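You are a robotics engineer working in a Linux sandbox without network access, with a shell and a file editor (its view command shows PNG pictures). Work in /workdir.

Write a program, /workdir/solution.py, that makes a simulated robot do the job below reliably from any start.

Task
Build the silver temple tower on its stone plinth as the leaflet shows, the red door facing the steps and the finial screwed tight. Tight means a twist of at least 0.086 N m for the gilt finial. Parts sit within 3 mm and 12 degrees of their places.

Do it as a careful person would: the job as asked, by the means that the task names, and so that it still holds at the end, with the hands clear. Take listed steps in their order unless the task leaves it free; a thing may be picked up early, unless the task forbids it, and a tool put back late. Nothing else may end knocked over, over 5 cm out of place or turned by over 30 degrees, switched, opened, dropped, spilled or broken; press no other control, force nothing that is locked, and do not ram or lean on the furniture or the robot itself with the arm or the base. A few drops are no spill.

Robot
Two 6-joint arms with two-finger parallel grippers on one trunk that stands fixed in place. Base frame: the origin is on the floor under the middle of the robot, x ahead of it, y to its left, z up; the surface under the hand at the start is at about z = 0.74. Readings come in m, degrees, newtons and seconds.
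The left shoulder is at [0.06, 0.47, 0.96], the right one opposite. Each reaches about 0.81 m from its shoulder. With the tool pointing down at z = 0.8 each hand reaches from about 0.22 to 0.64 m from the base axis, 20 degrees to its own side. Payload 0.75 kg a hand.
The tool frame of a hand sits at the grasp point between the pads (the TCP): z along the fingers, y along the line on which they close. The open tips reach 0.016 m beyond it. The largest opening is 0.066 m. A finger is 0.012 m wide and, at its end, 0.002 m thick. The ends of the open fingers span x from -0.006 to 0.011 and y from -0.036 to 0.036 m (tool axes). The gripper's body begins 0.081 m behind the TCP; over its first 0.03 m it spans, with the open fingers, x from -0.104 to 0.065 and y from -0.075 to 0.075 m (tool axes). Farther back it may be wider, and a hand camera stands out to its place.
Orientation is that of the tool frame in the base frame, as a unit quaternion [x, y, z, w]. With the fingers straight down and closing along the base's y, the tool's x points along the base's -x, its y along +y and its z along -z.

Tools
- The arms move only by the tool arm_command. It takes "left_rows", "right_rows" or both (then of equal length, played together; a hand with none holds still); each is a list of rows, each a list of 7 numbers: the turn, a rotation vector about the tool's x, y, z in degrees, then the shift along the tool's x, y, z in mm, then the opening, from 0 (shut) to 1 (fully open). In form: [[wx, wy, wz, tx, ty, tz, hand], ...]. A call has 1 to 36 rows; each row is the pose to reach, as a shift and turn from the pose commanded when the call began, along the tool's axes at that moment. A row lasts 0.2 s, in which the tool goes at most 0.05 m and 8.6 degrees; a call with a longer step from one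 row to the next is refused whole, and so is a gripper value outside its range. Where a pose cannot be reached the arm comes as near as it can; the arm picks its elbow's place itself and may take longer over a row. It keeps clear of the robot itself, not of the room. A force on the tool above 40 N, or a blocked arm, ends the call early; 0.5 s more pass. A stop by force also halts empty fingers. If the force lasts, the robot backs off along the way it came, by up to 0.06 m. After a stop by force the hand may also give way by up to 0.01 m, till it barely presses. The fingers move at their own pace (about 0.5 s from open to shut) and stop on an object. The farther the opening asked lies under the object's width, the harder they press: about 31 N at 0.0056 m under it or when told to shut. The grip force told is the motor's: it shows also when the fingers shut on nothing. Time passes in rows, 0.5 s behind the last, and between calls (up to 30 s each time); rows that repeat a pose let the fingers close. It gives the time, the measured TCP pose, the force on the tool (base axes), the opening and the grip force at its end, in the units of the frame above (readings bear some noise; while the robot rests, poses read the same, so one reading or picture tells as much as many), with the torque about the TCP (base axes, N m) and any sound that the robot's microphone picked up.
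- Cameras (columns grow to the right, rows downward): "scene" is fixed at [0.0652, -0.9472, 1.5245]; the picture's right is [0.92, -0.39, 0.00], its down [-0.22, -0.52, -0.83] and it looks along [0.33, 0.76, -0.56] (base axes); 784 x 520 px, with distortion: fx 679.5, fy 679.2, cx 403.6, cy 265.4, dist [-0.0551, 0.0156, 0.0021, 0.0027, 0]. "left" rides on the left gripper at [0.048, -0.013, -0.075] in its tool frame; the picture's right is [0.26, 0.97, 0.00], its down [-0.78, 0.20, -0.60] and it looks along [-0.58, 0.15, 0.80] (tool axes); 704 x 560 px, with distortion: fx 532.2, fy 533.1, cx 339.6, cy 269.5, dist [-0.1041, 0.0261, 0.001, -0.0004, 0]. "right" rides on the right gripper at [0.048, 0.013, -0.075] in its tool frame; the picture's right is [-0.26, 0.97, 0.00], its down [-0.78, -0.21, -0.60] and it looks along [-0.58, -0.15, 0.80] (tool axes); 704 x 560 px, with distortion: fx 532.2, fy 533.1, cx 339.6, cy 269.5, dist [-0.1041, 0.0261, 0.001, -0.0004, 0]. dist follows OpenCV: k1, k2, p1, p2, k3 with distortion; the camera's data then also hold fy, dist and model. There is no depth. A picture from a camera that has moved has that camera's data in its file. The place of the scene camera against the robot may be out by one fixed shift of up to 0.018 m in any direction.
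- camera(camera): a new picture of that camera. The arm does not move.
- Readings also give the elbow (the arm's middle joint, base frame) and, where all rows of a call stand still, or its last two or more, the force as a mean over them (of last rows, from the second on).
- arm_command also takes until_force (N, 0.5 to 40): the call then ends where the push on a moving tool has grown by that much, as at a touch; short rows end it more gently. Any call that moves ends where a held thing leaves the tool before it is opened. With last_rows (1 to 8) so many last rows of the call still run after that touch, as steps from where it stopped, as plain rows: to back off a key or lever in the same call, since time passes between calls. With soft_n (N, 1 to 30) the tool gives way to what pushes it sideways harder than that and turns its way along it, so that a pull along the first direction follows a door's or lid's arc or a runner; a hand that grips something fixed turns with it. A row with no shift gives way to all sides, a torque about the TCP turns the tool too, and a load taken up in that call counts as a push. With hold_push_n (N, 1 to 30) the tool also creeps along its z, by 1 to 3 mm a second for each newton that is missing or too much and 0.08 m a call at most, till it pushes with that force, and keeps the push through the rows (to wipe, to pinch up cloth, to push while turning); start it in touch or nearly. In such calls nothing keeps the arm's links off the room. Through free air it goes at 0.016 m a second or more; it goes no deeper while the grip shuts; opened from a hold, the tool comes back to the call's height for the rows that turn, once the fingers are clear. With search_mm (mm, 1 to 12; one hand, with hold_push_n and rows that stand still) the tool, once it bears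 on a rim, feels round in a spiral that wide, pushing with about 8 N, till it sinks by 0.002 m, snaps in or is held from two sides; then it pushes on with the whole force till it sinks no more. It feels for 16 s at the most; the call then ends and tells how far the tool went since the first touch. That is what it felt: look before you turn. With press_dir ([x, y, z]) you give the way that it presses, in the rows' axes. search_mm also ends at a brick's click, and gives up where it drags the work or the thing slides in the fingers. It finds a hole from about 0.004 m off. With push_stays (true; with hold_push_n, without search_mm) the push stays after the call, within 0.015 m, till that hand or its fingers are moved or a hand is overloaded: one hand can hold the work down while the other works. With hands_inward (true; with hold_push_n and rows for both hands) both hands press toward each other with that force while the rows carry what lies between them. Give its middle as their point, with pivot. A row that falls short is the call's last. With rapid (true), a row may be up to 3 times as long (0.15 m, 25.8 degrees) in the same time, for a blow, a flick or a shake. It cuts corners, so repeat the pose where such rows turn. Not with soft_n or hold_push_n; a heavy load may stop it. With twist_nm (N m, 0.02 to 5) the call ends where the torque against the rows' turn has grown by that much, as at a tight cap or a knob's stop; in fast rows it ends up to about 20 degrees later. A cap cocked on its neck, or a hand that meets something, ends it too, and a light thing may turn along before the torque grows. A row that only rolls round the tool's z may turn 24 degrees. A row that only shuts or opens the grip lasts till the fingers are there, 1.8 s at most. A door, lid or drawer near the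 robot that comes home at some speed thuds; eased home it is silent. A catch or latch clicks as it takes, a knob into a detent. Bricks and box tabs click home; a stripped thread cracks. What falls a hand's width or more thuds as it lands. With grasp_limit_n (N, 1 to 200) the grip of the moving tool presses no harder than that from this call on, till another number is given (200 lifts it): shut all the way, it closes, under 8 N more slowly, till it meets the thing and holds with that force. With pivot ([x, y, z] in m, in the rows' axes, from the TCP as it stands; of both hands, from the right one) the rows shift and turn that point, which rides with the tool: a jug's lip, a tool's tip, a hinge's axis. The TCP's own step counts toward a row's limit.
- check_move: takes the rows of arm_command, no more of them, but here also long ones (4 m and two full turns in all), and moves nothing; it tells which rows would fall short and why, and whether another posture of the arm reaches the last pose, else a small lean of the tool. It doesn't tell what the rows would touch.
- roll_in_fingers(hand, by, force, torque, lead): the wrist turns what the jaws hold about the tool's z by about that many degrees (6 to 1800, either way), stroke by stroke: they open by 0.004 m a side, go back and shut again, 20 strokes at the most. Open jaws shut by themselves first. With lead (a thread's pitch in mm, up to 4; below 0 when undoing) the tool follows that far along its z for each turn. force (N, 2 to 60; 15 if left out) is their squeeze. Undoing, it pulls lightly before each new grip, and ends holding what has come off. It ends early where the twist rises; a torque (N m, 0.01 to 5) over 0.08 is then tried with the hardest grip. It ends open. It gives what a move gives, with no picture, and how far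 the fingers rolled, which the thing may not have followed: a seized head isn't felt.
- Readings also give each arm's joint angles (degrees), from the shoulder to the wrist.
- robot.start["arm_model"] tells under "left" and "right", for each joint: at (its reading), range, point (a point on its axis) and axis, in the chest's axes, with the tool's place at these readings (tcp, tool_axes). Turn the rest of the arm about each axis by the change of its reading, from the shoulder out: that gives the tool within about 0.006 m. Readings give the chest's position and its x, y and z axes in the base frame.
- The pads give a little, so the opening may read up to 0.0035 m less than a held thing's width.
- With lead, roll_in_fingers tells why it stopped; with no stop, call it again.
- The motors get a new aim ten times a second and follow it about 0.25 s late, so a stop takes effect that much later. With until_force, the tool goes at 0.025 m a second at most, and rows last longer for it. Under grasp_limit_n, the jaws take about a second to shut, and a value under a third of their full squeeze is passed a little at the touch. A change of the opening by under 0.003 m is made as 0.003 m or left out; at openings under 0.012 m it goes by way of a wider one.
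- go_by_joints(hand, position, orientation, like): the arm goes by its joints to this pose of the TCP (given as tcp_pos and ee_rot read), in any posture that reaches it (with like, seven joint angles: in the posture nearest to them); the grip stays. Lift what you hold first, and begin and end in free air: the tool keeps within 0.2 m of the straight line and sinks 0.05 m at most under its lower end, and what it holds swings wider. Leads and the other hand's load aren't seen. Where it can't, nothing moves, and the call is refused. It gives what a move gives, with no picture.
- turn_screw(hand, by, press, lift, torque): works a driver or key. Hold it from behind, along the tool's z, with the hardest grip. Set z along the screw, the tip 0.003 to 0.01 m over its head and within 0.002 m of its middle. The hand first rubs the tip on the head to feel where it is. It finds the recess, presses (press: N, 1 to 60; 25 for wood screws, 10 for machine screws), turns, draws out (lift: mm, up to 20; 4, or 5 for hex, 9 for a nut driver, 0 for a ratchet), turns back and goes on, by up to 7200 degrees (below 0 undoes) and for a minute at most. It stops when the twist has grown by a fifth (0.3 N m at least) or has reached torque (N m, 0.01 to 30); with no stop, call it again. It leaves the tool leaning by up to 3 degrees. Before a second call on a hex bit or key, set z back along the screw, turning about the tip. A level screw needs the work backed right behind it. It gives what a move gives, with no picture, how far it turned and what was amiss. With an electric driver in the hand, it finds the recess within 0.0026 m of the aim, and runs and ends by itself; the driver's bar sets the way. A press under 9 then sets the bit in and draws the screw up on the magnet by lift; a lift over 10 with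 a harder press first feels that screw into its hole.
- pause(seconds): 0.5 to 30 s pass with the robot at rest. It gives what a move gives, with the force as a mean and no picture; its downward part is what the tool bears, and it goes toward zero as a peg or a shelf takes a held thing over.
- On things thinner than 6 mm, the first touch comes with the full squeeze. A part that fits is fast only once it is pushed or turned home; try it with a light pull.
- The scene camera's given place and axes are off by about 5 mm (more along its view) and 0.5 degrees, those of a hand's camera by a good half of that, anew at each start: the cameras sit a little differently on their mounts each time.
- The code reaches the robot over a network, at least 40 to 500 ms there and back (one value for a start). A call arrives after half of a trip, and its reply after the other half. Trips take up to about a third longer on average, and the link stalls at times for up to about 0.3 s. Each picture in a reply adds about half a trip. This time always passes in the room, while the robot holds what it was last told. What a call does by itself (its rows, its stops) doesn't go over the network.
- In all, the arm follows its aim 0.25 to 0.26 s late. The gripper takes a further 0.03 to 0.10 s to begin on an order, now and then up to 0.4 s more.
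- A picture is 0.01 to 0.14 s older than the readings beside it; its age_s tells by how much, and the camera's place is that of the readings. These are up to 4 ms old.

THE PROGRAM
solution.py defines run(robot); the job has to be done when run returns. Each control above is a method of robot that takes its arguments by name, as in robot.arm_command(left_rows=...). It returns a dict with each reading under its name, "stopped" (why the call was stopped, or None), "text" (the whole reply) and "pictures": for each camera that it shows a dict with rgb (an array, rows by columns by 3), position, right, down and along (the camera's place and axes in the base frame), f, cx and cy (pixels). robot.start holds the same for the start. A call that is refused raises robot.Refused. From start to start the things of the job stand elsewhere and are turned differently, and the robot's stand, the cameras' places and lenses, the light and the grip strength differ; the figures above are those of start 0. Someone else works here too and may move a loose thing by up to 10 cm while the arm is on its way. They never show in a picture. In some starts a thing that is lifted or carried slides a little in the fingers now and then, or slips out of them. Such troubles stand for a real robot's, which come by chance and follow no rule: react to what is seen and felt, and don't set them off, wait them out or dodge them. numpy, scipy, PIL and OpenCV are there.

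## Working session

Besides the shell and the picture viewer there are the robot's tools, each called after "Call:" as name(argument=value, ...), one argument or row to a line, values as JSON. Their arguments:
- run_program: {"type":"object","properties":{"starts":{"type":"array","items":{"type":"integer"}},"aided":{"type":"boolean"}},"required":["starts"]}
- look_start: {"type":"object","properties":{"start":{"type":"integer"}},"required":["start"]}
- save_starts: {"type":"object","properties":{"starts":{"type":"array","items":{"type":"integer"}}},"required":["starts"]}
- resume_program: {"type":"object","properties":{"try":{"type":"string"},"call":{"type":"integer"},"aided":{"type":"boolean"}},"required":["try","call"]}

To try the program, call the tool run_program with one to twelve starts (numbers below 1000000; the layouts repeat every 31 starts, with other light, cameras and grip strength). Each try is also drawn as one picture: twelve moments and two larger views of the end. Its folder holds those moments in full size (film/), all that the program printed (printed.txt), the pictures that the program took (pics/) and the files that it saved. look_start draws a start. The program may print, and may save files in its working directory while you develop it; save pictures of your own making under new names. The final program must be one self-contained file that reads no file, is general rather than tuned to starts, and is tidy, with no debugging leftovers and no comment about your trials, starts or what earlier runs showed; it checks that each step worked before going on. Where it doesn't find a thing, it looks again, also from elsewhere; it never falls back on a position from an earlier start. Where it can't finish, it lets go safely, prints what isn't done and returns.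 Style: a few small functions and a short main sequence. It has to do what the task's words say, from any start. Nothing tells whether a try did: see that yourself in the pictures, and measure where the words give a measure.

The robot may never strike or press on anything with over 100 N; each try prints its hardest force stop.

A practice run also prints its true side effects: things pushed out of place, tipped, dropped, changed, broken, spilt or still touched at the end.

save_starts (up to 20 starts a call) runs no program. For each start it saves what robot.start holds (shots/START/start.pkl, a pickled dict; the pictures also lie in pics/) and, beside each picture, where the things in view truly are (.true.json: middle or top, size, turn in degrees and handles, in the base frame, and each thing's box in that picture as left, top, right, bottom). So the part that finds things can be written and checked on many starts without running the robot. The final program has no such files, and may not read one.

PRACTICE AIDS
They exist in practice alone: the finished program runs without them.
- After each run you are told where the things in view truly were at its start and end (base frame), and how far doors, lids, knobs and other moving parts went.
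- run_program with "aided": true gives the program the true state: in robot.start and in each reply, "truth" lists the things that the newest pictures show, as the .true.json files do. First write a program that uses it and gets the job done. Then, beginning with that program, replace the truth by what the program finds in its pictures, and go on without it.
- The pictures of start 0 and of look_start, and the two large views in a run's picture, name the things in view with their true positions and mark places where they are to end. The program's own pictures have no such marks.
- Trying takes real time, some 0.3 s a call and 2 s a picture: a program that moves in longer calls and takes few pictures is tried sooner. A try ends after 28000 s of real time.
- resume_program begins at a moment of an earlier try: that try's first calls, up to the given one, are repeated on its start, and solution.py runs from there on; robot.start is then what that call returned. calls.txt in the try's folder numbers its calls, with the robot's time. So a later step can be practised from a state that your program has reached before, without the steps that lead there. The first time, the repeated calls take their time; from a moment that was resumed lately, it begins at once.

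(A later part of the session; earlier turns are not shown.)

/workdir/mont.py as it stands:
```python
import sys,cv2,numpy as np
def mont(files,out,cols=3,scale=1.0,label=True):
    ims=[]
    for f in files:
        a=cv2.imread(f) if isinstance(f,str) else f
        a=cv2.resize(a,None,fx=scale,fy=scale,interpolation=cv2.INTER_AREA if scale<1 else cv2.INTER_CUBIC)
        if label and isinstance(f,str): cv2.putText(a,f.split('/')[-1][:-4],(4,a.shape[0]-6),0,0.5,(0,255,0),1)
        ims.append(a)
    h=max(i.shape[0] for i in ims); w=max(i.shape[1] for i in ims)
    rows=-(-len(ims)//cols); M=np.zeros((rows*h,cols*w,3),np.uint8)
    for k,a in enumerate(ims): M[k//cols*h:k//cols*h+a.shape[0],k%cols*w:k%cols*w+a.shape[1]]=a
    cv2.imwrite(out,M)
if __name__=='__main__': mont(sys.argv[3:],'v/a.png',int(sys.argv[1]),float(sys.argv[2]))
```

Call:
run_program(
  starts=[432,433,434,435,436,437,438,439,440,441,442,443],
)

```text
start 432: the program ran to its end; ended at 2123 s after 1227 calls; force stops 1, the hardest at 40 N; side effects: none; picture: runs/041_start432/film.png
truly, at the start (base frame, m): stone plinth middle [0.445, -0.002, 0.851], turned -55.0 degrees; silver terrace middle [0.53, -0.181, 0.747], turned 99.0 degrees; silver shrine room middle [0.599, 0.228, 0.755], turned 142.0 degrees; widest silver roof middle [0.359, 0.286, 0.748], turned -158.0 degrees; gilt spacer middle [0.547, 0.179, 0.745], turned 84.0 degrees; wide silver roof middle [0.611, 0.087, 0.748], turned -156.0 degrees; gilt spacer middle [0.322, 0.005, 0.745], turned 113.0 degrees; medium silver roof middle [0.394, 0.16, 0.748], turned -57.0 degrees; gilt spacer middle [0.465, -0.241, 0.745], turned -23.0 degrees; narrow silver roof middle [0.35, -0.183, 0.748], turned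 116.0 degrees; gilt spacer middle [0.56, -0.001, 0.745], turned 146.0 degrees; narrowest silver roof middle [0.41, -0.241, 0.748], turned -96.0 degrees; silver crown block middle [0.32, 0.145, 0.745], turned -160.0 degrees; gilt finial middle [0.308, -0.083, 0.749], turned -44.0 degrees; red polish stick middle [0.309, -0.37, 0.767], turned -100.0 degrees; yellow calico mop middle [0.375, -0.355, 0.748], turned -90.0 degrees
truly, at the end (base frame, m): stone plinth middle [0.396, 0.079, 0.851], turned -57.0 degrees; silver terrace middle [0.404, 0.084, 0.775], turned 32.0 degrees; widest silver roof middle [0.403, 0.084, 0.82], turned 32.0 degrees; wide silver roof middle [0.403, 0.084, 0.848], turned -58.0 degrees; medium silver roof middle [0.403, 0.084, 0.876], turned 122.0 degrees; narrow silver roof middle [0.403, 0.084, 0.904], turned -59.0 degrees; narrowest silver roof middle [0.403, 0.084, 0.932], turned 120.0 degrees; silver crown block middle [0.403, 0.084, 0.946], turned -62.0 degrees; gilt finial middle [0.403, 0.084, 0.969], turned 100.0 degrees; blue polish stick middle [0.309, -0.434, 0.767], turned -93.0 degrees; tan polish stick middle [0.309, -0.498, 0.767], turned -86.0 degrees; red polish stick middle [0.309, -0.37, 0.767], turned -100.0 degrees; white finishing mop middle [0.375, -0.425, 0.748], turned -90.0 degrees; black bristle mop middle [0.375, -0.495, 0.748], turned -90.0 degrees; yellow calico mop middle [0.375, -0.355, 0.748], turned -90.0 degrees; steel roller middle [0.51, 0.525, 0.765], turned -2.0 degrees
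Trying again, as stopped in row 6 (left hand): the held thing left the tool; the commanded pose is now the measured one.
Trying again, as the hand does not get to the crown block.
The tower is built and the finial is tight.

start 433: the program ran to its end; ended at 2167 s after 1138 calls; force stops 0; side effects: none; picture: runs/041_start433/film.png
truly, at the start (base frame, m): stone plinth middle [0.502, 0.068, 0.851], turned 92.0 degrees; silver terrace middle [0.585, -0.042, 0.747], turned 104.0 degrees; silver shrine room middle [0.493, -0.09, 0.755], turned -11.0 degrees; widest silver roof middle [0.29, 0.084, 0.748], turned 97.0 degrees; gilt spacer middle [0.597, 0.071, 0.745], turned -31.0 degrees; wide silver roof middle [0.386, -0.186, 0.748], turned 127.0 degrees; gilt spacer middle [0.393, 0.303, 0.745], turned -122.0 degrees; medium silver roof middle [0.455, 0.215, 0.748], turned 2.0 degrees; gilt spacer middle [0.636, -0.149, 0.745], turned -115.0 degrees; narrow silver roof middle [0.369, 0.049, 0.748], turned -106.0 degrees; gilt spacer middle [0.652, 0.246, 0.745], turned 118.0 degrees; narrowest silver roof middle [0.324, 0.268, 0.748], turned 136.0 degrees; silver crown block middle [0.419, -0.123, 0.745], turned 5.0 degrees; gilt finial middle [0.41, -0.047, 0.749], turned 134.0 degrees; small brass gear middle [0.407, 0.545, 0.752], turned -90.0 degrees; steel roller middle [0.51, 0.575, 0.765], turned -2.0 degrees
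truly, at the end (base frame, m): stone plinth middle [0.415, 0.08, 0.851], turned 91.0 degrees; silver terrace middle [0.407, 0.08, 0.775], turned -179.0 degrees; widest silver roof middle [0.406, 0.08, 0.82], turned 90.0 degrees; wide silver roof middle [0.406, 0.079, 0.848], turned 1.0 degrees; medium silver roof middle [0.406, 0.079, 0.876], turned -89.0 degrees; narrow silver roof middle [0.406, 0.079, 0.904], turned 0.0 degrees; narrowest silver roof middle [0.406, 0.08, 0.932], turned 178.0 degrees; silver crown block middle [0.406, 0.08, 0.946], turned 87.0 degrees; gilt finial middle [0.406, 0.08, 0.969], turned -126.0 degrees; tan polish stick middle [0.309, -0.448, 0.767], turned -86.0 degrees; green polish stick middle [0.309, -0.512, 0.767], turned -79.0 degrees; blue polish stick middle [0.309, -0.384, 0.767], turned -93.0 degrees; red polish stick middle [0.309, -0.32, 0.767], turned -100.0 degrees; black bristle mop middle [0.375, -0.445, 0.748], turned -90.0 degrees; purple rouge mop middle [0.375, -0.515, 0.748], turned -90.0 degrees; white finishing mop middle [0.375, -0.375, 0.748], turned -90.0 degrees
Trying again, as the terrace is not between the pads, which are 0 mm apart.
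Trying again, as the terrace had to be dragged free.
The tower is built and the finial is tight.

start 434: the program ran to its end; ended at 1978 s after 1032 calls; force stops 0; side effects: none; picture: runs/041_start434/film.png
truly, at the start (base frame, m): stone plinth middle [0.417, 0.02, 0.851], turned 99.0 degrees; silver terrace middle [0.539, 0.017, 0.747], turned -13.0 degrees; silver shrine room middle [0.292, -0.177, 0.755], turned -87.0 degrees; widest silver roof middle [0.3, 0.16, 0.748], turned -104.0 degrees; gilt spacer middle [0.257, -0.011, 0.745], turned -95.0 degrees; wide silver roof middle [0.533, -0.24, 0.748], turned -129.0 degrees; gilt spacer middle [0.534, 0.178, 0.745], turned 150.0 degrees; medium silver roof middle [0.307, 0.303, 0.748], turned -74.0 degrees; gilt spacer middle [0.29, -0.106, 0.745], turned 72.0 degrees; narrow silver roof middle [0.604, -0.133, 0.748], turned 16.0 degrees; gilt spacer middle [0.479, -0.168, 0.745], turned 140.0 degrees; narrowest silver roof middle [0.355, -0.276, 0.748], turned 144.0 degrees; silver crown block middle [0.311, -0.044, 0.745], turned 19.0 degrees; gilt finial middle [0.467, -0.088, 0.749], turned 21.0 degrees; small brass gear middle [0.357, 0.445, 0.752], turned -90.0 degrees; steel roller middle [0.46, 0.475, 0.765], turned -2.0 degrees
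truly, at the end (base frame, m): stone plinth middle [0.415, 0.069, 0.851], turned 99.0 degrees; silver terrace middle [0.406, 0.068, 0.775], turned 9.0 degrees; widest silver roof middle [0.406, 0.067, 0.82], turned 100.0 degrees; wide silver roof middle [0.406, 0.067, 0.848], turned 9.0 degrees; medium silver roof middle [0.406, 0.067, 0.876], turned 99.0 degrees; narrow silver roof middle [0.406, 0.067, 0.904], turned 98.0 degrees; narrowest silver roof middle [0.406, 0.067, 0.932], turned 97.0 degrees; silver crown block middle [0.406, 0.067, 0.946], turned 6.0 degrees; gilt finial middle [0.406, 0.067, 0.969], turned -104.0 degrees; red polish stick middle [0.259, -0.42, 0.767], turned -100.0 degrees; blue polish stick middle [0.259, -0.484, 0.767], turned -93.0 degrees; knurled steel nut middle [0.272, 0.44, 0.753], turned -90.0 degrees; tan polish stick middle [0.259, -0.548, 0.767], turned -86.0 degrees; knurled steel nut middle [0.272, 0.495, 0.753], turned -90.0 degrees; white finishing mop middle [0.325, -0.475, 0.748], turned -90.0 degrees; yellow calico mop middle [0.325, -0.405, 0.748], turned -90.0 degrees
Trying again, as the wide roof is not to be seen on the tower.
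Trying again, as the crown block has shifted in the fingers.
Trying again, as the crown block is not to be seen on the tower.
The tower is built and the finial is tight.

start 435: the program ran to its end; ended at 2033 s after 940 calls; force stops 0; side effects: none; picture: runs/041_start435/film.png
truly, at the start (base frame, m): stone plinth middle [0.425, 0.028, 0.851], turned 125.0 degrees; silver terrace middle [0.483, -0.129, 0.747], turned 88.0 degrees; silver shrine room middle [0.574, 0.275, 0.755], turned 109.0 degrees; widest silver roof middle [0.408, 0.282, 0.748], turned -134.0 degrees; gilt spacer middle [0.263, 0.38, 0.745], turned -157.0 degrees; wide silver roof middle [0.34, -0.183, 0.748], turned -103.0 degrees; gilt spacer middle [0.588, 0.101, 0.745], turned -156.0 degrees; medium silver roof middle [0.48, 0.181, 0.748], turned 11.0 degrees; gilt spacer middle [0.306, 0.14, 0.745], turned 43.0 degrees; narrow silver roof middle [0.262, -0.16, 0.748], turned 177.0 degrees; gilt spacer middle [0.263, -0.013, 0.745], turned -26.0 degrees; narrowest silver roof middle [0.549, 0.176, 0.748], turned 97.0 degrees; silver crown block middle [0.314, 0.191, 0.745], turned 137.0 degrees; gilt finial middle [0.502, 0.272, 0.749], turned 53.0 degrees; yellow calico mop middle [0.325, -0.305, 0.748], turned -90.0 degrees; red polish stick middle [0.259, -0.32, 0.767], turned -100.0 degrees
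truly, at the end (base frame, m): stone plinth middle [0.386, 0.067, 0.851], turned 121.0 degrees; silver terrace middle [0.379, 0.063, 0.775], turned 121.0 degrees; widest silver roof middle [0.379, 0.063, 0.82], turned -149.0 degrees; wide silver roof middle [0.379, 0.063, 0.848], turned -149.0 degrees; medium silver roof middle [0.379, 0.062, 0.876], turned 120.0 degrees; narrow silver roof middle [0.378, 0.063, 0.904], turned 29.0 degrees; narrowest silver roof middle [0.378, 0.062, 0.932], turned -153.0 degrees; silver crown block middle [0.378, 0.062, 0.946], turned -64.0 degrees; gilt finial middle [0.379, 0.062, 0.969], turned -110.0 degrees; tan polish stick middle [0.259, -0.448, 0.767], turned -86.0 degrees; blue polish stick middle [0.259, -0.384, 0.767], turned -93.0 degrees; green polish stick middle [0.259, -0.512, 0.767], turned -79.0 degrees; black bristle mop middle [0.325, -0.445, 0.748], turned -90.0 degrees; knurled steel nut middle [0.272, 0.54, 0.753], turned -90.0 degrees; red polish stick middle [0.259, -0.32, 0.767], turned -100.0 degrees; purple rouge mop middle [0.325, -0.515, 0.748], turned -90.0 degrees
Trying again, as the wide roof is not between the pads, which are 0 mm apart.
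Trying again, as the plinth is not where it should be.
The tower is built and the finial is tight.

start 436: the program ran to its end; ended at 1705 s after 953 calls; force stops 0; side effects: none; picture: runs/041_start436/film.png
truly, at the start (base frame, m): stone plinth middle [0.329, 0.026, 0.851], turned -97.0 degrees; silver terrace middle [0.482, 0.073, 0.747], turned 65.0 degrees; silver shrine room middle [0.343, 0.158, 0.755], turned 60.0 degrees; widest silver roof middle [0.24, 0.266, 0.748], turned -88.0 degrees; gilt spacer middle [0.467, 0.354, 0.745], turned 137.0 degrees; wide silver roof middle [0.497, -0.055, 0.748], turned -20.0 degrees; gilt spacer middle [0.549, 0.079, 0.745], turned -80.0 degrees; medium silver roof middle [0.463, 0.205, 0.748], turned -34.0 degrees; gilt spacer middle [0.407, -0.17, 0.745], turned 123.0 degrees; narrow silver roof middle [0.392, -0.245, 0.748], turned 141.0 degrees; gilt spacer middle [0.185, 0.125, 0.745], turned 93.0 degrees; narrowest silver roof middle [0.209, 0.005, 0.748], turned 47.0 degrees; silver crown block middle [0.249, -0.265, 0.745], turned -26.0 degrees; gilt finial middle [0.235, -0.079, 0.749], turned 178.0 degrees; yellow calico mop middle [0.275, -0.355, 0.748], turned -90.0 degrees; red polish stick middle [0.209, -0.37, 0.767], turned -100.0 degrees
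truly, at the end (base frame, m): stone plinth middle [0.339, 0.052, 0.851], turned -98.0 degrees; silver terrace middle [0.347, 0.051, 0.775], turned 81.0 degrees; widest silver roof middle [0.348, 0.051, 0.82], turned -9.0 degrees; wide silver roof middle [0.348, 0.051, 0.848], turned -9.0 degrees; medium silver roof middle [0.348, 0.051, 0.876], turned -9.0 degrees; narrow silver roof middle [0.348, 0.051, 0.904], turned 79.0 degrees; narrowest silver roof middle [0.347, 0.051, 0.932], turned -103.0 degrees; silver crown block middle [0.347, 0.052, 0.946], turned 167.0 degrees; gilt finial middle [0.348, 0.051, 0.969], turned 11.0 degrees; steel roller middle [0.41, 0.525, 0.765], turned -2.0 degrees; red polish stick middle [0.209, -0.37, 0.767], turned -100.0 degrees; small brass gear middle [0.307, 0.495, 0.752], turned -90.0 degrees; white finishing mop middle [0.275, -0.425, 0.748], turned -90.0 degrees; knurled steel nut middle [0.222, 0.49, 0.753], turned -90.0 degrees; duster middle [0.416, -0.461, 0.758], its own corners [[0.501, -0.404, 0.744], [0.488, -0.482, 0.766], [0.324, -0.513, 0.744], [0.369, -0.382, 0.741]], 26% lying open; knurled steel nut middle [0.222, 0.545, 0.753], turned -90.0 degrees
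The tower is built and the finial is tight.

start 437: the program ran to its end; ended at 1935 s after 1070 calls; force stops 0; side effects: none; picture: runs/041_start437/film.png
truly, at the start (base frame, m): stone plinth middle [0.502, -0.097, 0.851], turned 13.0 degrees; silver terrace middle [0.464, -0.265, 0.747], turned 123.0 degrees; silver shrine room middle [0.479, 0.105, 0.755], turned 30.0 degrees; widest silver roof middle [0.334, 0.132, 0.748], turned -88.0 degrees; gilt spacer middle [0.308, -0.054, 0.745], turned -89.0 degrees; wide silver roof middle [0.353, -0.329, 0.748], turned 121.0 degrees; gilt spacer middle [0.252, -0.022, 0.745], turned -122.0 degrees; medium silver roof middle [0.372, -0.176, 0.748], turned -124.0 degrees; gilt spacer middle [0.444, -0.385, 0.745], turned 165.0 degrees; narrow silver roof middle [0.257, -0.313, 0.748], turned 4.0 degrees; gilt spacer middle [0.397, 0.027, 0.745], turned -66.0 degrees; narrowest silver roof middle [0.313, -0.422, 0.748], turned -22.0 degrees; silver crown block middle [0.263, 0.035, 0.745], turned -36.0 degrees; gilt finial middle [0.257, 0.122, 0.749], turned -134.0 degrees; small brass gear middle [0.357, 0.345, 0.752], turned -90.0 degrees; yellow calico mop middle [0.325, -0.505, 0.748], turned -90.0 degrees
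truly, at the end (base frame, m): stone plinth middle [0.438, -0.114, 0.851], turned 11.0 degrees; silver terrace middle [0.436, -0.106, 0.775], turned 100.0 degrees; silver shrine room middle [0.436, -0.105, 0.797], turned 10.0 degrees; widest silver roof middle [0.436, -0.105, 0.82], turned -78.0 degrees; wide silver roof middle [0.436, -0.105, 0.848], turned 102.0 degrees; medium silver roof middle [0.436, -0.105, 0.876], turned -78.0 degrees; gilt spacer middle [0.436, -0.105, 0.918], turned 100.0 degrees; narrow silver roof middle [0.436, -0.105, 0.904], turned -169.0 degrees; narrowest silver roof middle [0.436, -0.105, 0.932], turned -81.0 degrees; silver crown block middle [0.436, -0.105, 0.946], turned -82.0 degrees; gilt finial middle [0.436, -0.105, 0.969], turned 129.0 degrees; red polish stick middle [0.259, -0.52, 0.767], turned -100.0 degrees; yellow calico mop middle [0.325, -0.505, 0.748], turned -90.0 degrees; blue polish stick middle [0.259, -0.584, 0.767], turned -93.0 degrees; small brass gear middle [0.357, 0.345, 0.752], turned -90.0 degrees; steel roller middle [0.46, 0.375, 0.765], turned -2.0 degrees
Trying again, as the shrine room has shifted in the fingers.
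The tower is built and the finial is tight.

start 438: the program ran to its end; ended at 2220 s after 1282 calls; force stops 0; side effects: none; picture: runs/041_start438/film.png
truly, at the start (base frame, m): stone plinth middle [0.509, -0.042, 0.851], turned 93.0 degrees; silver terrace middle [0.575, -0.211, 0.747], turned -134.0 degrees; silver shrine room middle [0.382, 0.107, 0.755], turned 148.0 degrees; widest silver roof middle [0.472, 0.183, 0.748], turned 150.0 degrees; gilt spacer middle [0.453, 0.108, 0.745], turned 88.0 degrees; wide silver roof middle [0.371, -0.217, 0.748], turned 11.0 degrees; gilt spacer middle [0.419, 0.29, 0.745], turned -6.0 degrees; medium silver roof middle [0.345, 0.221, 0.748], turned -157.0 degrees; gilt spacer middle [0.315, -0.313, 0.745], turned 131.0 degrees; narrow silver roof middle [0.378, -0.306, 0.748], turned 21.0 degrees; gilt spacer middle [0.562, 0.245, 0.745], turned 34.0 degrees; narrowest silver roof middle [0.487, -0.271, 0.748], turned 31.0 degrees; silver crown block middle [0.246, -0.229, 0.745], turned -162.0 degrees; gilt finial middle [0.274, 0.078, 0.749], turned 63.0 degrees; yellow calico mop middle [0.325, -0.405, 0.748], turned -90.0 degrees; red polish stick middle [0.259, -0.42, 0.767], turned -100.0 degrees
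truly, at the end (base frame, m): stone plinth middle [0.416, -0.085, 0.851], turned 79.0 degrees; silver terrace middle [0.407, -0.083, 0.775], turned -100.0 degrees; silver shrine room middle [0.407, -0.083, 0.797], turned 79.0 degrees; widest silver roof middle [0.407, -0.083, 0.82], turned -11.0 degrees; wide silver roof middle [0.407, -0.083, 0.848], turned 79.0 degrees; gilt spacer middle [0.407, -0.083, 0.918], turned 167.0 degrees; medium silver roof middle [0.408, -0.083, 0.876], turned -11.0 degrees; gilt spacer middle [0.407, -0.083, 0.862], turned -101.0 degrees; narrow silver roof middle [0.407, -0.083, 0.904], turned 168.0 degrees; gilt spacer middle [0.408, -0.083, 0.89], turned -101.0 degrees; narrowest silver roof middle [0.407, -0.083, 0.932], turned -103.0 degrees; silver crown block middle [0.407, -0.083, 0.946], turned 76.0 degrees; gilt finial middle [0.407, -0.084, 0.969], turned 47.0 degrees; red polish stick middle [0.259, -0.42, 0.767], turned -100.0 degrees; blue polish stick middle [0.259, -0.484, 0.767], turned -93.0 degrees; tan polish stick middle [0.259, -0.548, 0.767], turned -86.0 degrees
Trying again, as the finial does not go onto the rod.
The tower is built and the finial is tight.

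start 439: the program ran to its end; ended at 1844 s after 893 calls; force stops 0; side effects: none; picture: runs/041_start439/film.png
truly, at the start (base frame, m): stone plinth middle [0.465, 0.051, 0.851], turned -176.0 degrees; silver terrace middle [0.609, -0.027, 0.747], turned 24.0 degrees; silver shrine room middle [0.617, 0.064, 0.755], turned -10.0 degrees; widest silver roof middle [0.623, 0.285, 0.748], turned 131.0 degrees; gilt spacer middle [0.467, -0.063, 0.745], turned 18.0 degrees; wide silver roof middle [0.537, -0.224, 0.748], turned 97.0 degrees; gilt spacer middle [0.357, 0.222, 0.745], turned -123.0 degrees; medium silver roof middle [0.295, -0.03, 0.748], turned -138.0 degrees; gilt spacer middle [0.552, -0.162, 0.745], turned 17.0 degrees; narrow silver roof middle [0.643, -0.192, 0.748], turned -128.0 degrees; gilt spacer middle [0.416, 0.257, 0.745], turned -155.0 degrees; narrowest silver roof middle [0.358, -0.152, 0.748], turned -163.0 degrees; silver crown block middle [0.444, -0.169, 0.745], turned -100.0 degrees; gilt finial middle [0.43, -0.257, 0.749], turned -53.0 degrees; knurled steel nut middle [0.322, 0.44, 0.753], turned -90.0 degrees; small brass gear middle [0.407, 0.445, 0.752], turned -90.0 degrees
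truly, at the end (base frame, m): stone plinth middle [0.365, 0.076, 0.851], turned -176.0 degrees; silver terrace middle [0.366, 0.067, 0.775], turned 93.0 degrees; widest silver roof middle [0.366, 0.066, 0.82], turned 3.0 degrees; wide silver roof middle [0.365, 0.066, 0.848], turned 92.0 degrees; medium silver roof middle [0.365, 0.066, 0.876], turned -178.0 degrees; narrow silver roof middle [0.366, 0.066, 0.904], turned -89.0 degrees; narrowest silver roof middle [0.366, 0.066, 0.932], turned 178.0 degrees; silver crown block middle [0.365, 0.066, 0.945], turned -93.0 degrees; gilt finial middle [0.365, 0.067, 0.968], turned -64.0 degrees; red polish stick middle [0.309, -0.42, 0.767], turned -100.0 degrees; blue polish stick middle [0.309, -0.484, 0.767], turned -93.0 degrees; knurled steel nut middle [0.322, 0.44, 0.753], turned -90.0 degrees; tan polish stick middle [0.309, -0.548, 0.767], turned -86.0 degrees; knurled steel nut middle [0.322, 0.495, 0.753], turned -90.0 degrees; knurled steel nut middle [0.322, 0.55, 0.753], turned -90.0 degrees; white finishing mop middle [0.375, -0.475, 0.748], turned -90.0 degrees
Trying again, as the shrine room is not where it should be.
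The tower is built and the finial is tight.

start 440: the program ran to its end; ended at 1775 s after 994 calls; force stops 0; side effects: none; picture: runs/041_start440/film.png
truly, at the start (base frame, m): stone plinth middle [0.402, 0.05, 0.851], turned 172.0 degrees; silver terrace middle [0.586, -0.191, 0.747], turned -178.0 degrees; silver shrine room middle [0.526, 0.097, 0.755], turned 150.0 degrees; widest silver roof middle [0.473, 0.186, 0.748], turned 177.0 degrees; gilt spacer middle [0.534, 0.149, 0.745], turned -22.0 degrees; wide silver roof middle [0.218, 0.067, 0.748], turned -82.0 degrees; gilt spacer middle [0.359, 0.149, 0.745], turned -112.0 degrees; medium silver roof middle [0.487, 0.414, 0.748], turned 96.0 degrees; gilt spacer middle [0.474, -0.071, 0.745], turned 9.0 degrees; narrow silver roof middle [0.455, -0.155, 0.748], turned -40.0 degrees; gilt spacer middle [0.492, -0.007, 0.745], turned 169.0 degrees; narrowest silver roof middle [0.212, -0.184, 0.748], turned 169.0 degrees; silver crown block middle [0.303, 0.095, 0.745], turned 4.0 degrees; gilt finial middle [0.332, -0.055, 0.749], turned 147.0 degrees; leaflet middle [0.716, 0.18, 0.873], turned -92.0 degrees; yellow calico mop middle [0.275, -0.305, 0.748], turned -90.0 degrees
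truly, at the end (base frame, m): stone plinth middle [0.352, 0.052, 0.851], turned 172.0 degrees; silver terrace middle [0.35, 0.043, 0.775], turned -98.0 degrees; widest silver roof middle [0.351, 0.044, 0.82], turned -98.0 degrees; wide silver roof middle [0.351, 0.044, 0.848], turned 172.0 degrees; medium silver roof middle [0.351, 0.044, 0.876], turned -99.0 degrees; narrow silver roof middle [0.351, 0.044, 0.904], turned -100.0 degrees; narrowest silver roof middle [0.35, 0.043, 0.932], turned 78.0 degrees; silver crown block middle [0.35, 0.043, 0.946], turned -12.0 degrees; gilt finial middle [0.35, 0.043, 0.969], turned -48.0 degrees; tan polish stick middle [0.209, -0.448, 0.767], turned -86.0 degrees; blue polish stick middle [0.209, -0.384, 0.767], turned -93.0 degrees; green polish stick middle [0.209, -0.512, 0.767], turned -79.0 degrees; black bristle mop middle [0.275, -0.445, 0.748], turned -90.0 degrees; duster middle [0.416, -0.411, 0.758], its own corners [[0.501, -0.354, 0.744], [0.488, -0.432, 0.766], [0.324, -0.463, 0.744], [0.369, -0.332, 0.741]], 26% lying open; purple rouge mop middle [0.275, -0.515, 0.748], turned -90.0 degrees; white finishing mop middle [0.275, -0.375, 0.748], turned -90.0 degrees
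Trying again, as the narrow roof is not to be seen on the tower.
The tower is built and the finial is tight.

start 441: the program ran to its end; ended at 2832 s after 1455 calls; force stops 0; side effects: none; picture: runs/041_start441/film.png
truly, at the start (base frame, m): stone plinth middle [0.476, -0.097, 0.851], turned -1.0 degrees; silver terrace middle [0.513, 0.071, 0.747], turned -72.0 degrees; silver shrine room middle [0.543, 0.211, 0.755], turned -45.0 degrees; widest silver roof middle [0.384, 0.312, 0.748], turned -118.0 degrees; gilt spacer middle [0.378, 0.037, 0.745], turned 119.0 degrees; wide silver roof middle [0.341, -0.181, 0.748], turned 97.0 degrees; gilt spacer middle [0.329, 0.152, 0.745], turned 124.0 degrees; medium silver roof middle [0.615, 0.003, 0.748], turned 162.0 degrees; gilt spacer middle [0.353, 0.095, 0.745], turned -2.0 degrees; narrow silver roof middle [0.593, -0.149, 0.748], turned -71.0 degrees; gilt spacer middle [0.437, 0.102, 0.745], turned -31.0 degrees; narrowest silver roof middle [0.429, 0.016, 0.748], turned 116.0 degrees; silver crown block middle [0.3, -0.103, 0.745], turned -139.0 degrees; gilt finial middle [0.391, 0.156, 0.749], turned 171.0 degrees; red polish stick middle [0.309, -0.37, 0.767], turned -100.0 degrees; yellow calico mop middle [0.375, -0.355, 0.748], turned -90.0 degrees
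truly, at the end (base frame, m): stone plinth middle [0.425, -0.112, 0.851], turned -4.0 degrees; silver terrace middle [0.425, -0.104, 0.775], turned 86.0 degrees; silver shrine room middle [0.426, -0.104, 0.797], turned -5.0 degrees; widest silver roof middle [0.426, -0.104, 0.82], turned -95.0 degrees; wide silver roof middle [0.426, -0.104, 0.848], turned 85.0 degrees; gilt spacer middle [0.426, -0.104, 0.918], turned 82.0 degrees; medium silver roof middle [0.426, -0.104, 0.876], turned 84.0 degrees; narrow silver roof middle [0.426, -0.104, 0.904], turned -98.0 degrees; narrowest silver roof middle [0.426, -0.104, 0.932], turned 171.0 degrees; silver crown block middle [0.426, -0.104, 0.946], turned 169.0 degrees; gilt finial middle [0.425, -0.103, 0.969], turned -147.0 degrees; blue polish stick middle [0.309, -0.434, 0.767], turned -93.0 degrees; tan polish stick middle [0.309, -0.498, 0.767], turned -86.0 degrees; red polish stick middle [0.309, -0.37, 0.767], turned -100.0 degrees; knurled steel nut middle [0.322, 0.49, 0.753], turned -90.0 degrees; green polish stick middle [0.309, -0.562, 0.767], turned -79.0 degrees
Trying again, as the widest roof has been pushed back in the fingers.
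Trying again, as the hand does not get to the medium roof.
Trying again, as the finial has been pushed back in the fingers.
The tower is built and the finial is tight.

start 442: the program ran to its end; ended at 1958 s after 1050 calls; force stops 0; side effects: none; picture: runs/041_start442/film.png
truly, at the start (base frame, m): stone plinth middle [0.369, -0.037, 0.851], turned 161.0 degrees; silver terrace middle [0.432, -0.308, 0.747], turned -22.0 degrees; silver shrine room middle [0.643, 0.099, 0.755], turned 77.0 degrees; widest silver roof middle [0.494, 0.11, 0.748], turned -5.0 degrees; gilt spacer middle [0.297, 0.156, 0.745], turned 61.0 degrees; wide silver roof middle [0.511, -0.119, 0.748], turned -47.0 degrees; gilt spacer middle [0.32, 0.088, 0.745], turned 90.0 degrees; medium silver roof middle [0.488, -0.032, 0.748], turned -3.0 degrees; gilt spacer middle [0.652, -0.101, 0.745], turned -165.0 degrees; narrow silver roof middle [0.297, -0.248, 0.748], turned 26.0 degrees; gilt spacer middle [0.59, 0.175, 0.745], turned 25.0 degrees; narrowest silver roof middle [0.609, -0.33, 0.748], turned 122.0 degrees; silver crown block middle [0.629, -0.163, 0.745], turned -94.0 degrees; gilt finial middle [0.361, 0.176, 0.749], turned 161.0 degrees; knurled steel nut middle [0.322, 0.39, 0.753], turned -90.0 degrees; small brass gear middle [0.407, 0.395, 0.752], turned -90.0 degrees
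truly, at the end (base frame, m): stone plinth middle [0.369, -0.049, 0.851], turned 152.0 degrees; silver terrace middle [0.366, -0.057, 0.775], turned 152.0 degrees; silver shrine room middle [0.365, -0.057, 0.797], turned 152.0 degrees; widest silver roof middle [0.365, -0.057, 0.82], turned 62.0 degrees; wide silver roof middle [0.365, -0.057, 0.848], turned 152.0 degrees; medium silver roof middle [0.365, -0.057, 0.876], turned -118.0 degrees; narrow silver roof middle [0.365, -0.057, 0.904], turned -119.0 degrees; gilt spacer middle [0.365, -0.057, 0.918], turned -119.0 degrees; narrowest silver roof middle [0.365, -0.057, 0.932], turned -120.0 degrees; silver crown block middle [0.365, -0.057, 0.946], turned -30.0 degrees; gilt finial middle [0.365, -0.057, 0.969], turned 12.0 degrees; knurled steel nut middle [0.322, 0.445, 0.753], turned -90.0 degrees; knurled steel nut middle [0.322, 0.5, 0.753], turned -90.0 degrees; knurled steel nut middle [0.322, 0.39, 0.753], turned -90.0 degrees; yellow calico mop middle [0.375, -0.455, 0.748], turned -90.0 degrees; knurled steel nut middle [0.322, 0.555, 0.753], turned -90.0 degrees
Trying again, as the finial is not where it should be.
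The tower is built and the finial is tight.

start 443: the program ran to its end; ended at 1635 s after 850 calls; force stops 0; side effects: none; picture: runs/041_start443/film.png
truly, at the start (base frame, m): stone plinth middle [0.352, 0.172, 0.851], turned 75.0 degrees; silver terrace middle [0.439, 0.043, 0.747], turned -99.0 degrees; silver shrine room middle [0.467, 0.198, 0.755], turned 5.0 degrees; widest silver roof middle [0.291, 0.3, 0.748], turned 28.0 degrees; gilt spacer middle [0.463, 0.123, 0.745], turned 157.0 degrees; wide silver roof middle [0.204, -0.114, 0.748], turned -4.0 degrees; gilt spacer middle [0.52, 0.03, 0.745], turned -87.0 degrees; medium silver roof middle [0.219, 0.084, 0.748], turned -6.0 degrees; gilt spacer middle [0.492, -0.089, 0.745], turned -125.0 degrees; narrow silver roof middle [0.257, -0.223, 0.748], turned -70.0 degrees; gilt spacer middle [0.296, 0.001, 0.745], turned 93.0 degrees; narrowest silver roof middle [0.371, -0.001, 0.748], turned 160.0 degrees; silver crown block middle [0.33, -0.083, 0.745], turned 104.0 degrees; gilt finial middle [0.217, 0.019, 0.749], turned 107.0 degrees; yellow calico mop middle [0.275, -0.355, 0.748], turned -90.0 degrees; small brass gear middle [0.307, 0.495, 0.752], turned -90.0 degrees
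truly, at the end (base frame, m): stone plinth middle [0.354, 0.173, 0.851], turned 75.0 degrees; silver terrace middle [0.345, 0.175, 0.775], turned -16.0 degrees; widest silver roof middle [0.345, 0.175, 0.82], turned 75.0 degrees; wide silver roof middle [0.345, 0.175, 0.848], turned -15.0 degrees; medium silver roof middle [0.345, 0.175, 0.876], turned 75.0 degrees; narrow silver roof middle [0.345, 0.175, 0.904], turned -15.0 degrees; narrowest silver roof middle [0.345, 0.175, 0.932], turned 163.0 degrees; silver crown block middle [0.345, 0.175, 0.946], turned 162.0 degrees; gilt finial middle [0.345, 0.175, 0.969], turned -156.0 degrees; blue polish stick middle [0.209, -0.434, 0.767], turned -93.0 degrees; tan polish stick middle [0.209, -0.498, 0.767], turned -86.0 degrees; red polish stick middle [0.209, -0.37, 0.767], turned -100.0 degrees; white finishing mop middle [0.275, -0.425, 0.748], turned -90.0 degrees; steel roller middle [0.41, 0.525, 0.765], turned -2.0 degrees; small brass gear middle [0.307, 0.495, 0.752], turned -90.0 degrees; knurled steel nut middle [0.222, 0.49, 0.753], turned -90.0 degrees
The tower is built and the finial is tight.
```

```bash
cd /workdir && cat lastinsp.py && python3 lastinsp.py 041; ls runs/041_start432 | head; tail -5 runs/041_start432/calls.txt
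```

```text
import sys,glob,json,os,cv2,numpy as np
from mont import mont
ims=[]
for d in sorted(glob.glob(f'runs/{sys.argv[1]}_start*')):
    fs=sorted(glob.glob(d+'/pics/*.png'),key=lambda f:int(os.path.basename(f).split('_')[0]))
    best=None
    for f in fs[::-1]:
        j=json.load(open(f[:-4]+'.json'))
        if j['position'][2]>1.07: best=f;break
    a=cv2.imread(best)[40:380,190:490].copy()
    cv2.putText(a,d[-3:]+' '+os.path.basename(best)[:-4],(4,14),0,0.5,(0,255,0),1)
    ims.append(a)
mont(ims,'v/a.png',4,1.25)
calls.txt
film
film.png
pics
printed.txt
solution.py
1223 2115.7 s arm_command
1224 2116.4 s go_by_joints
1225 2117.6 s arm_command
1226 2118.8 s arm_command
1227 2123.1 s arm_command
```

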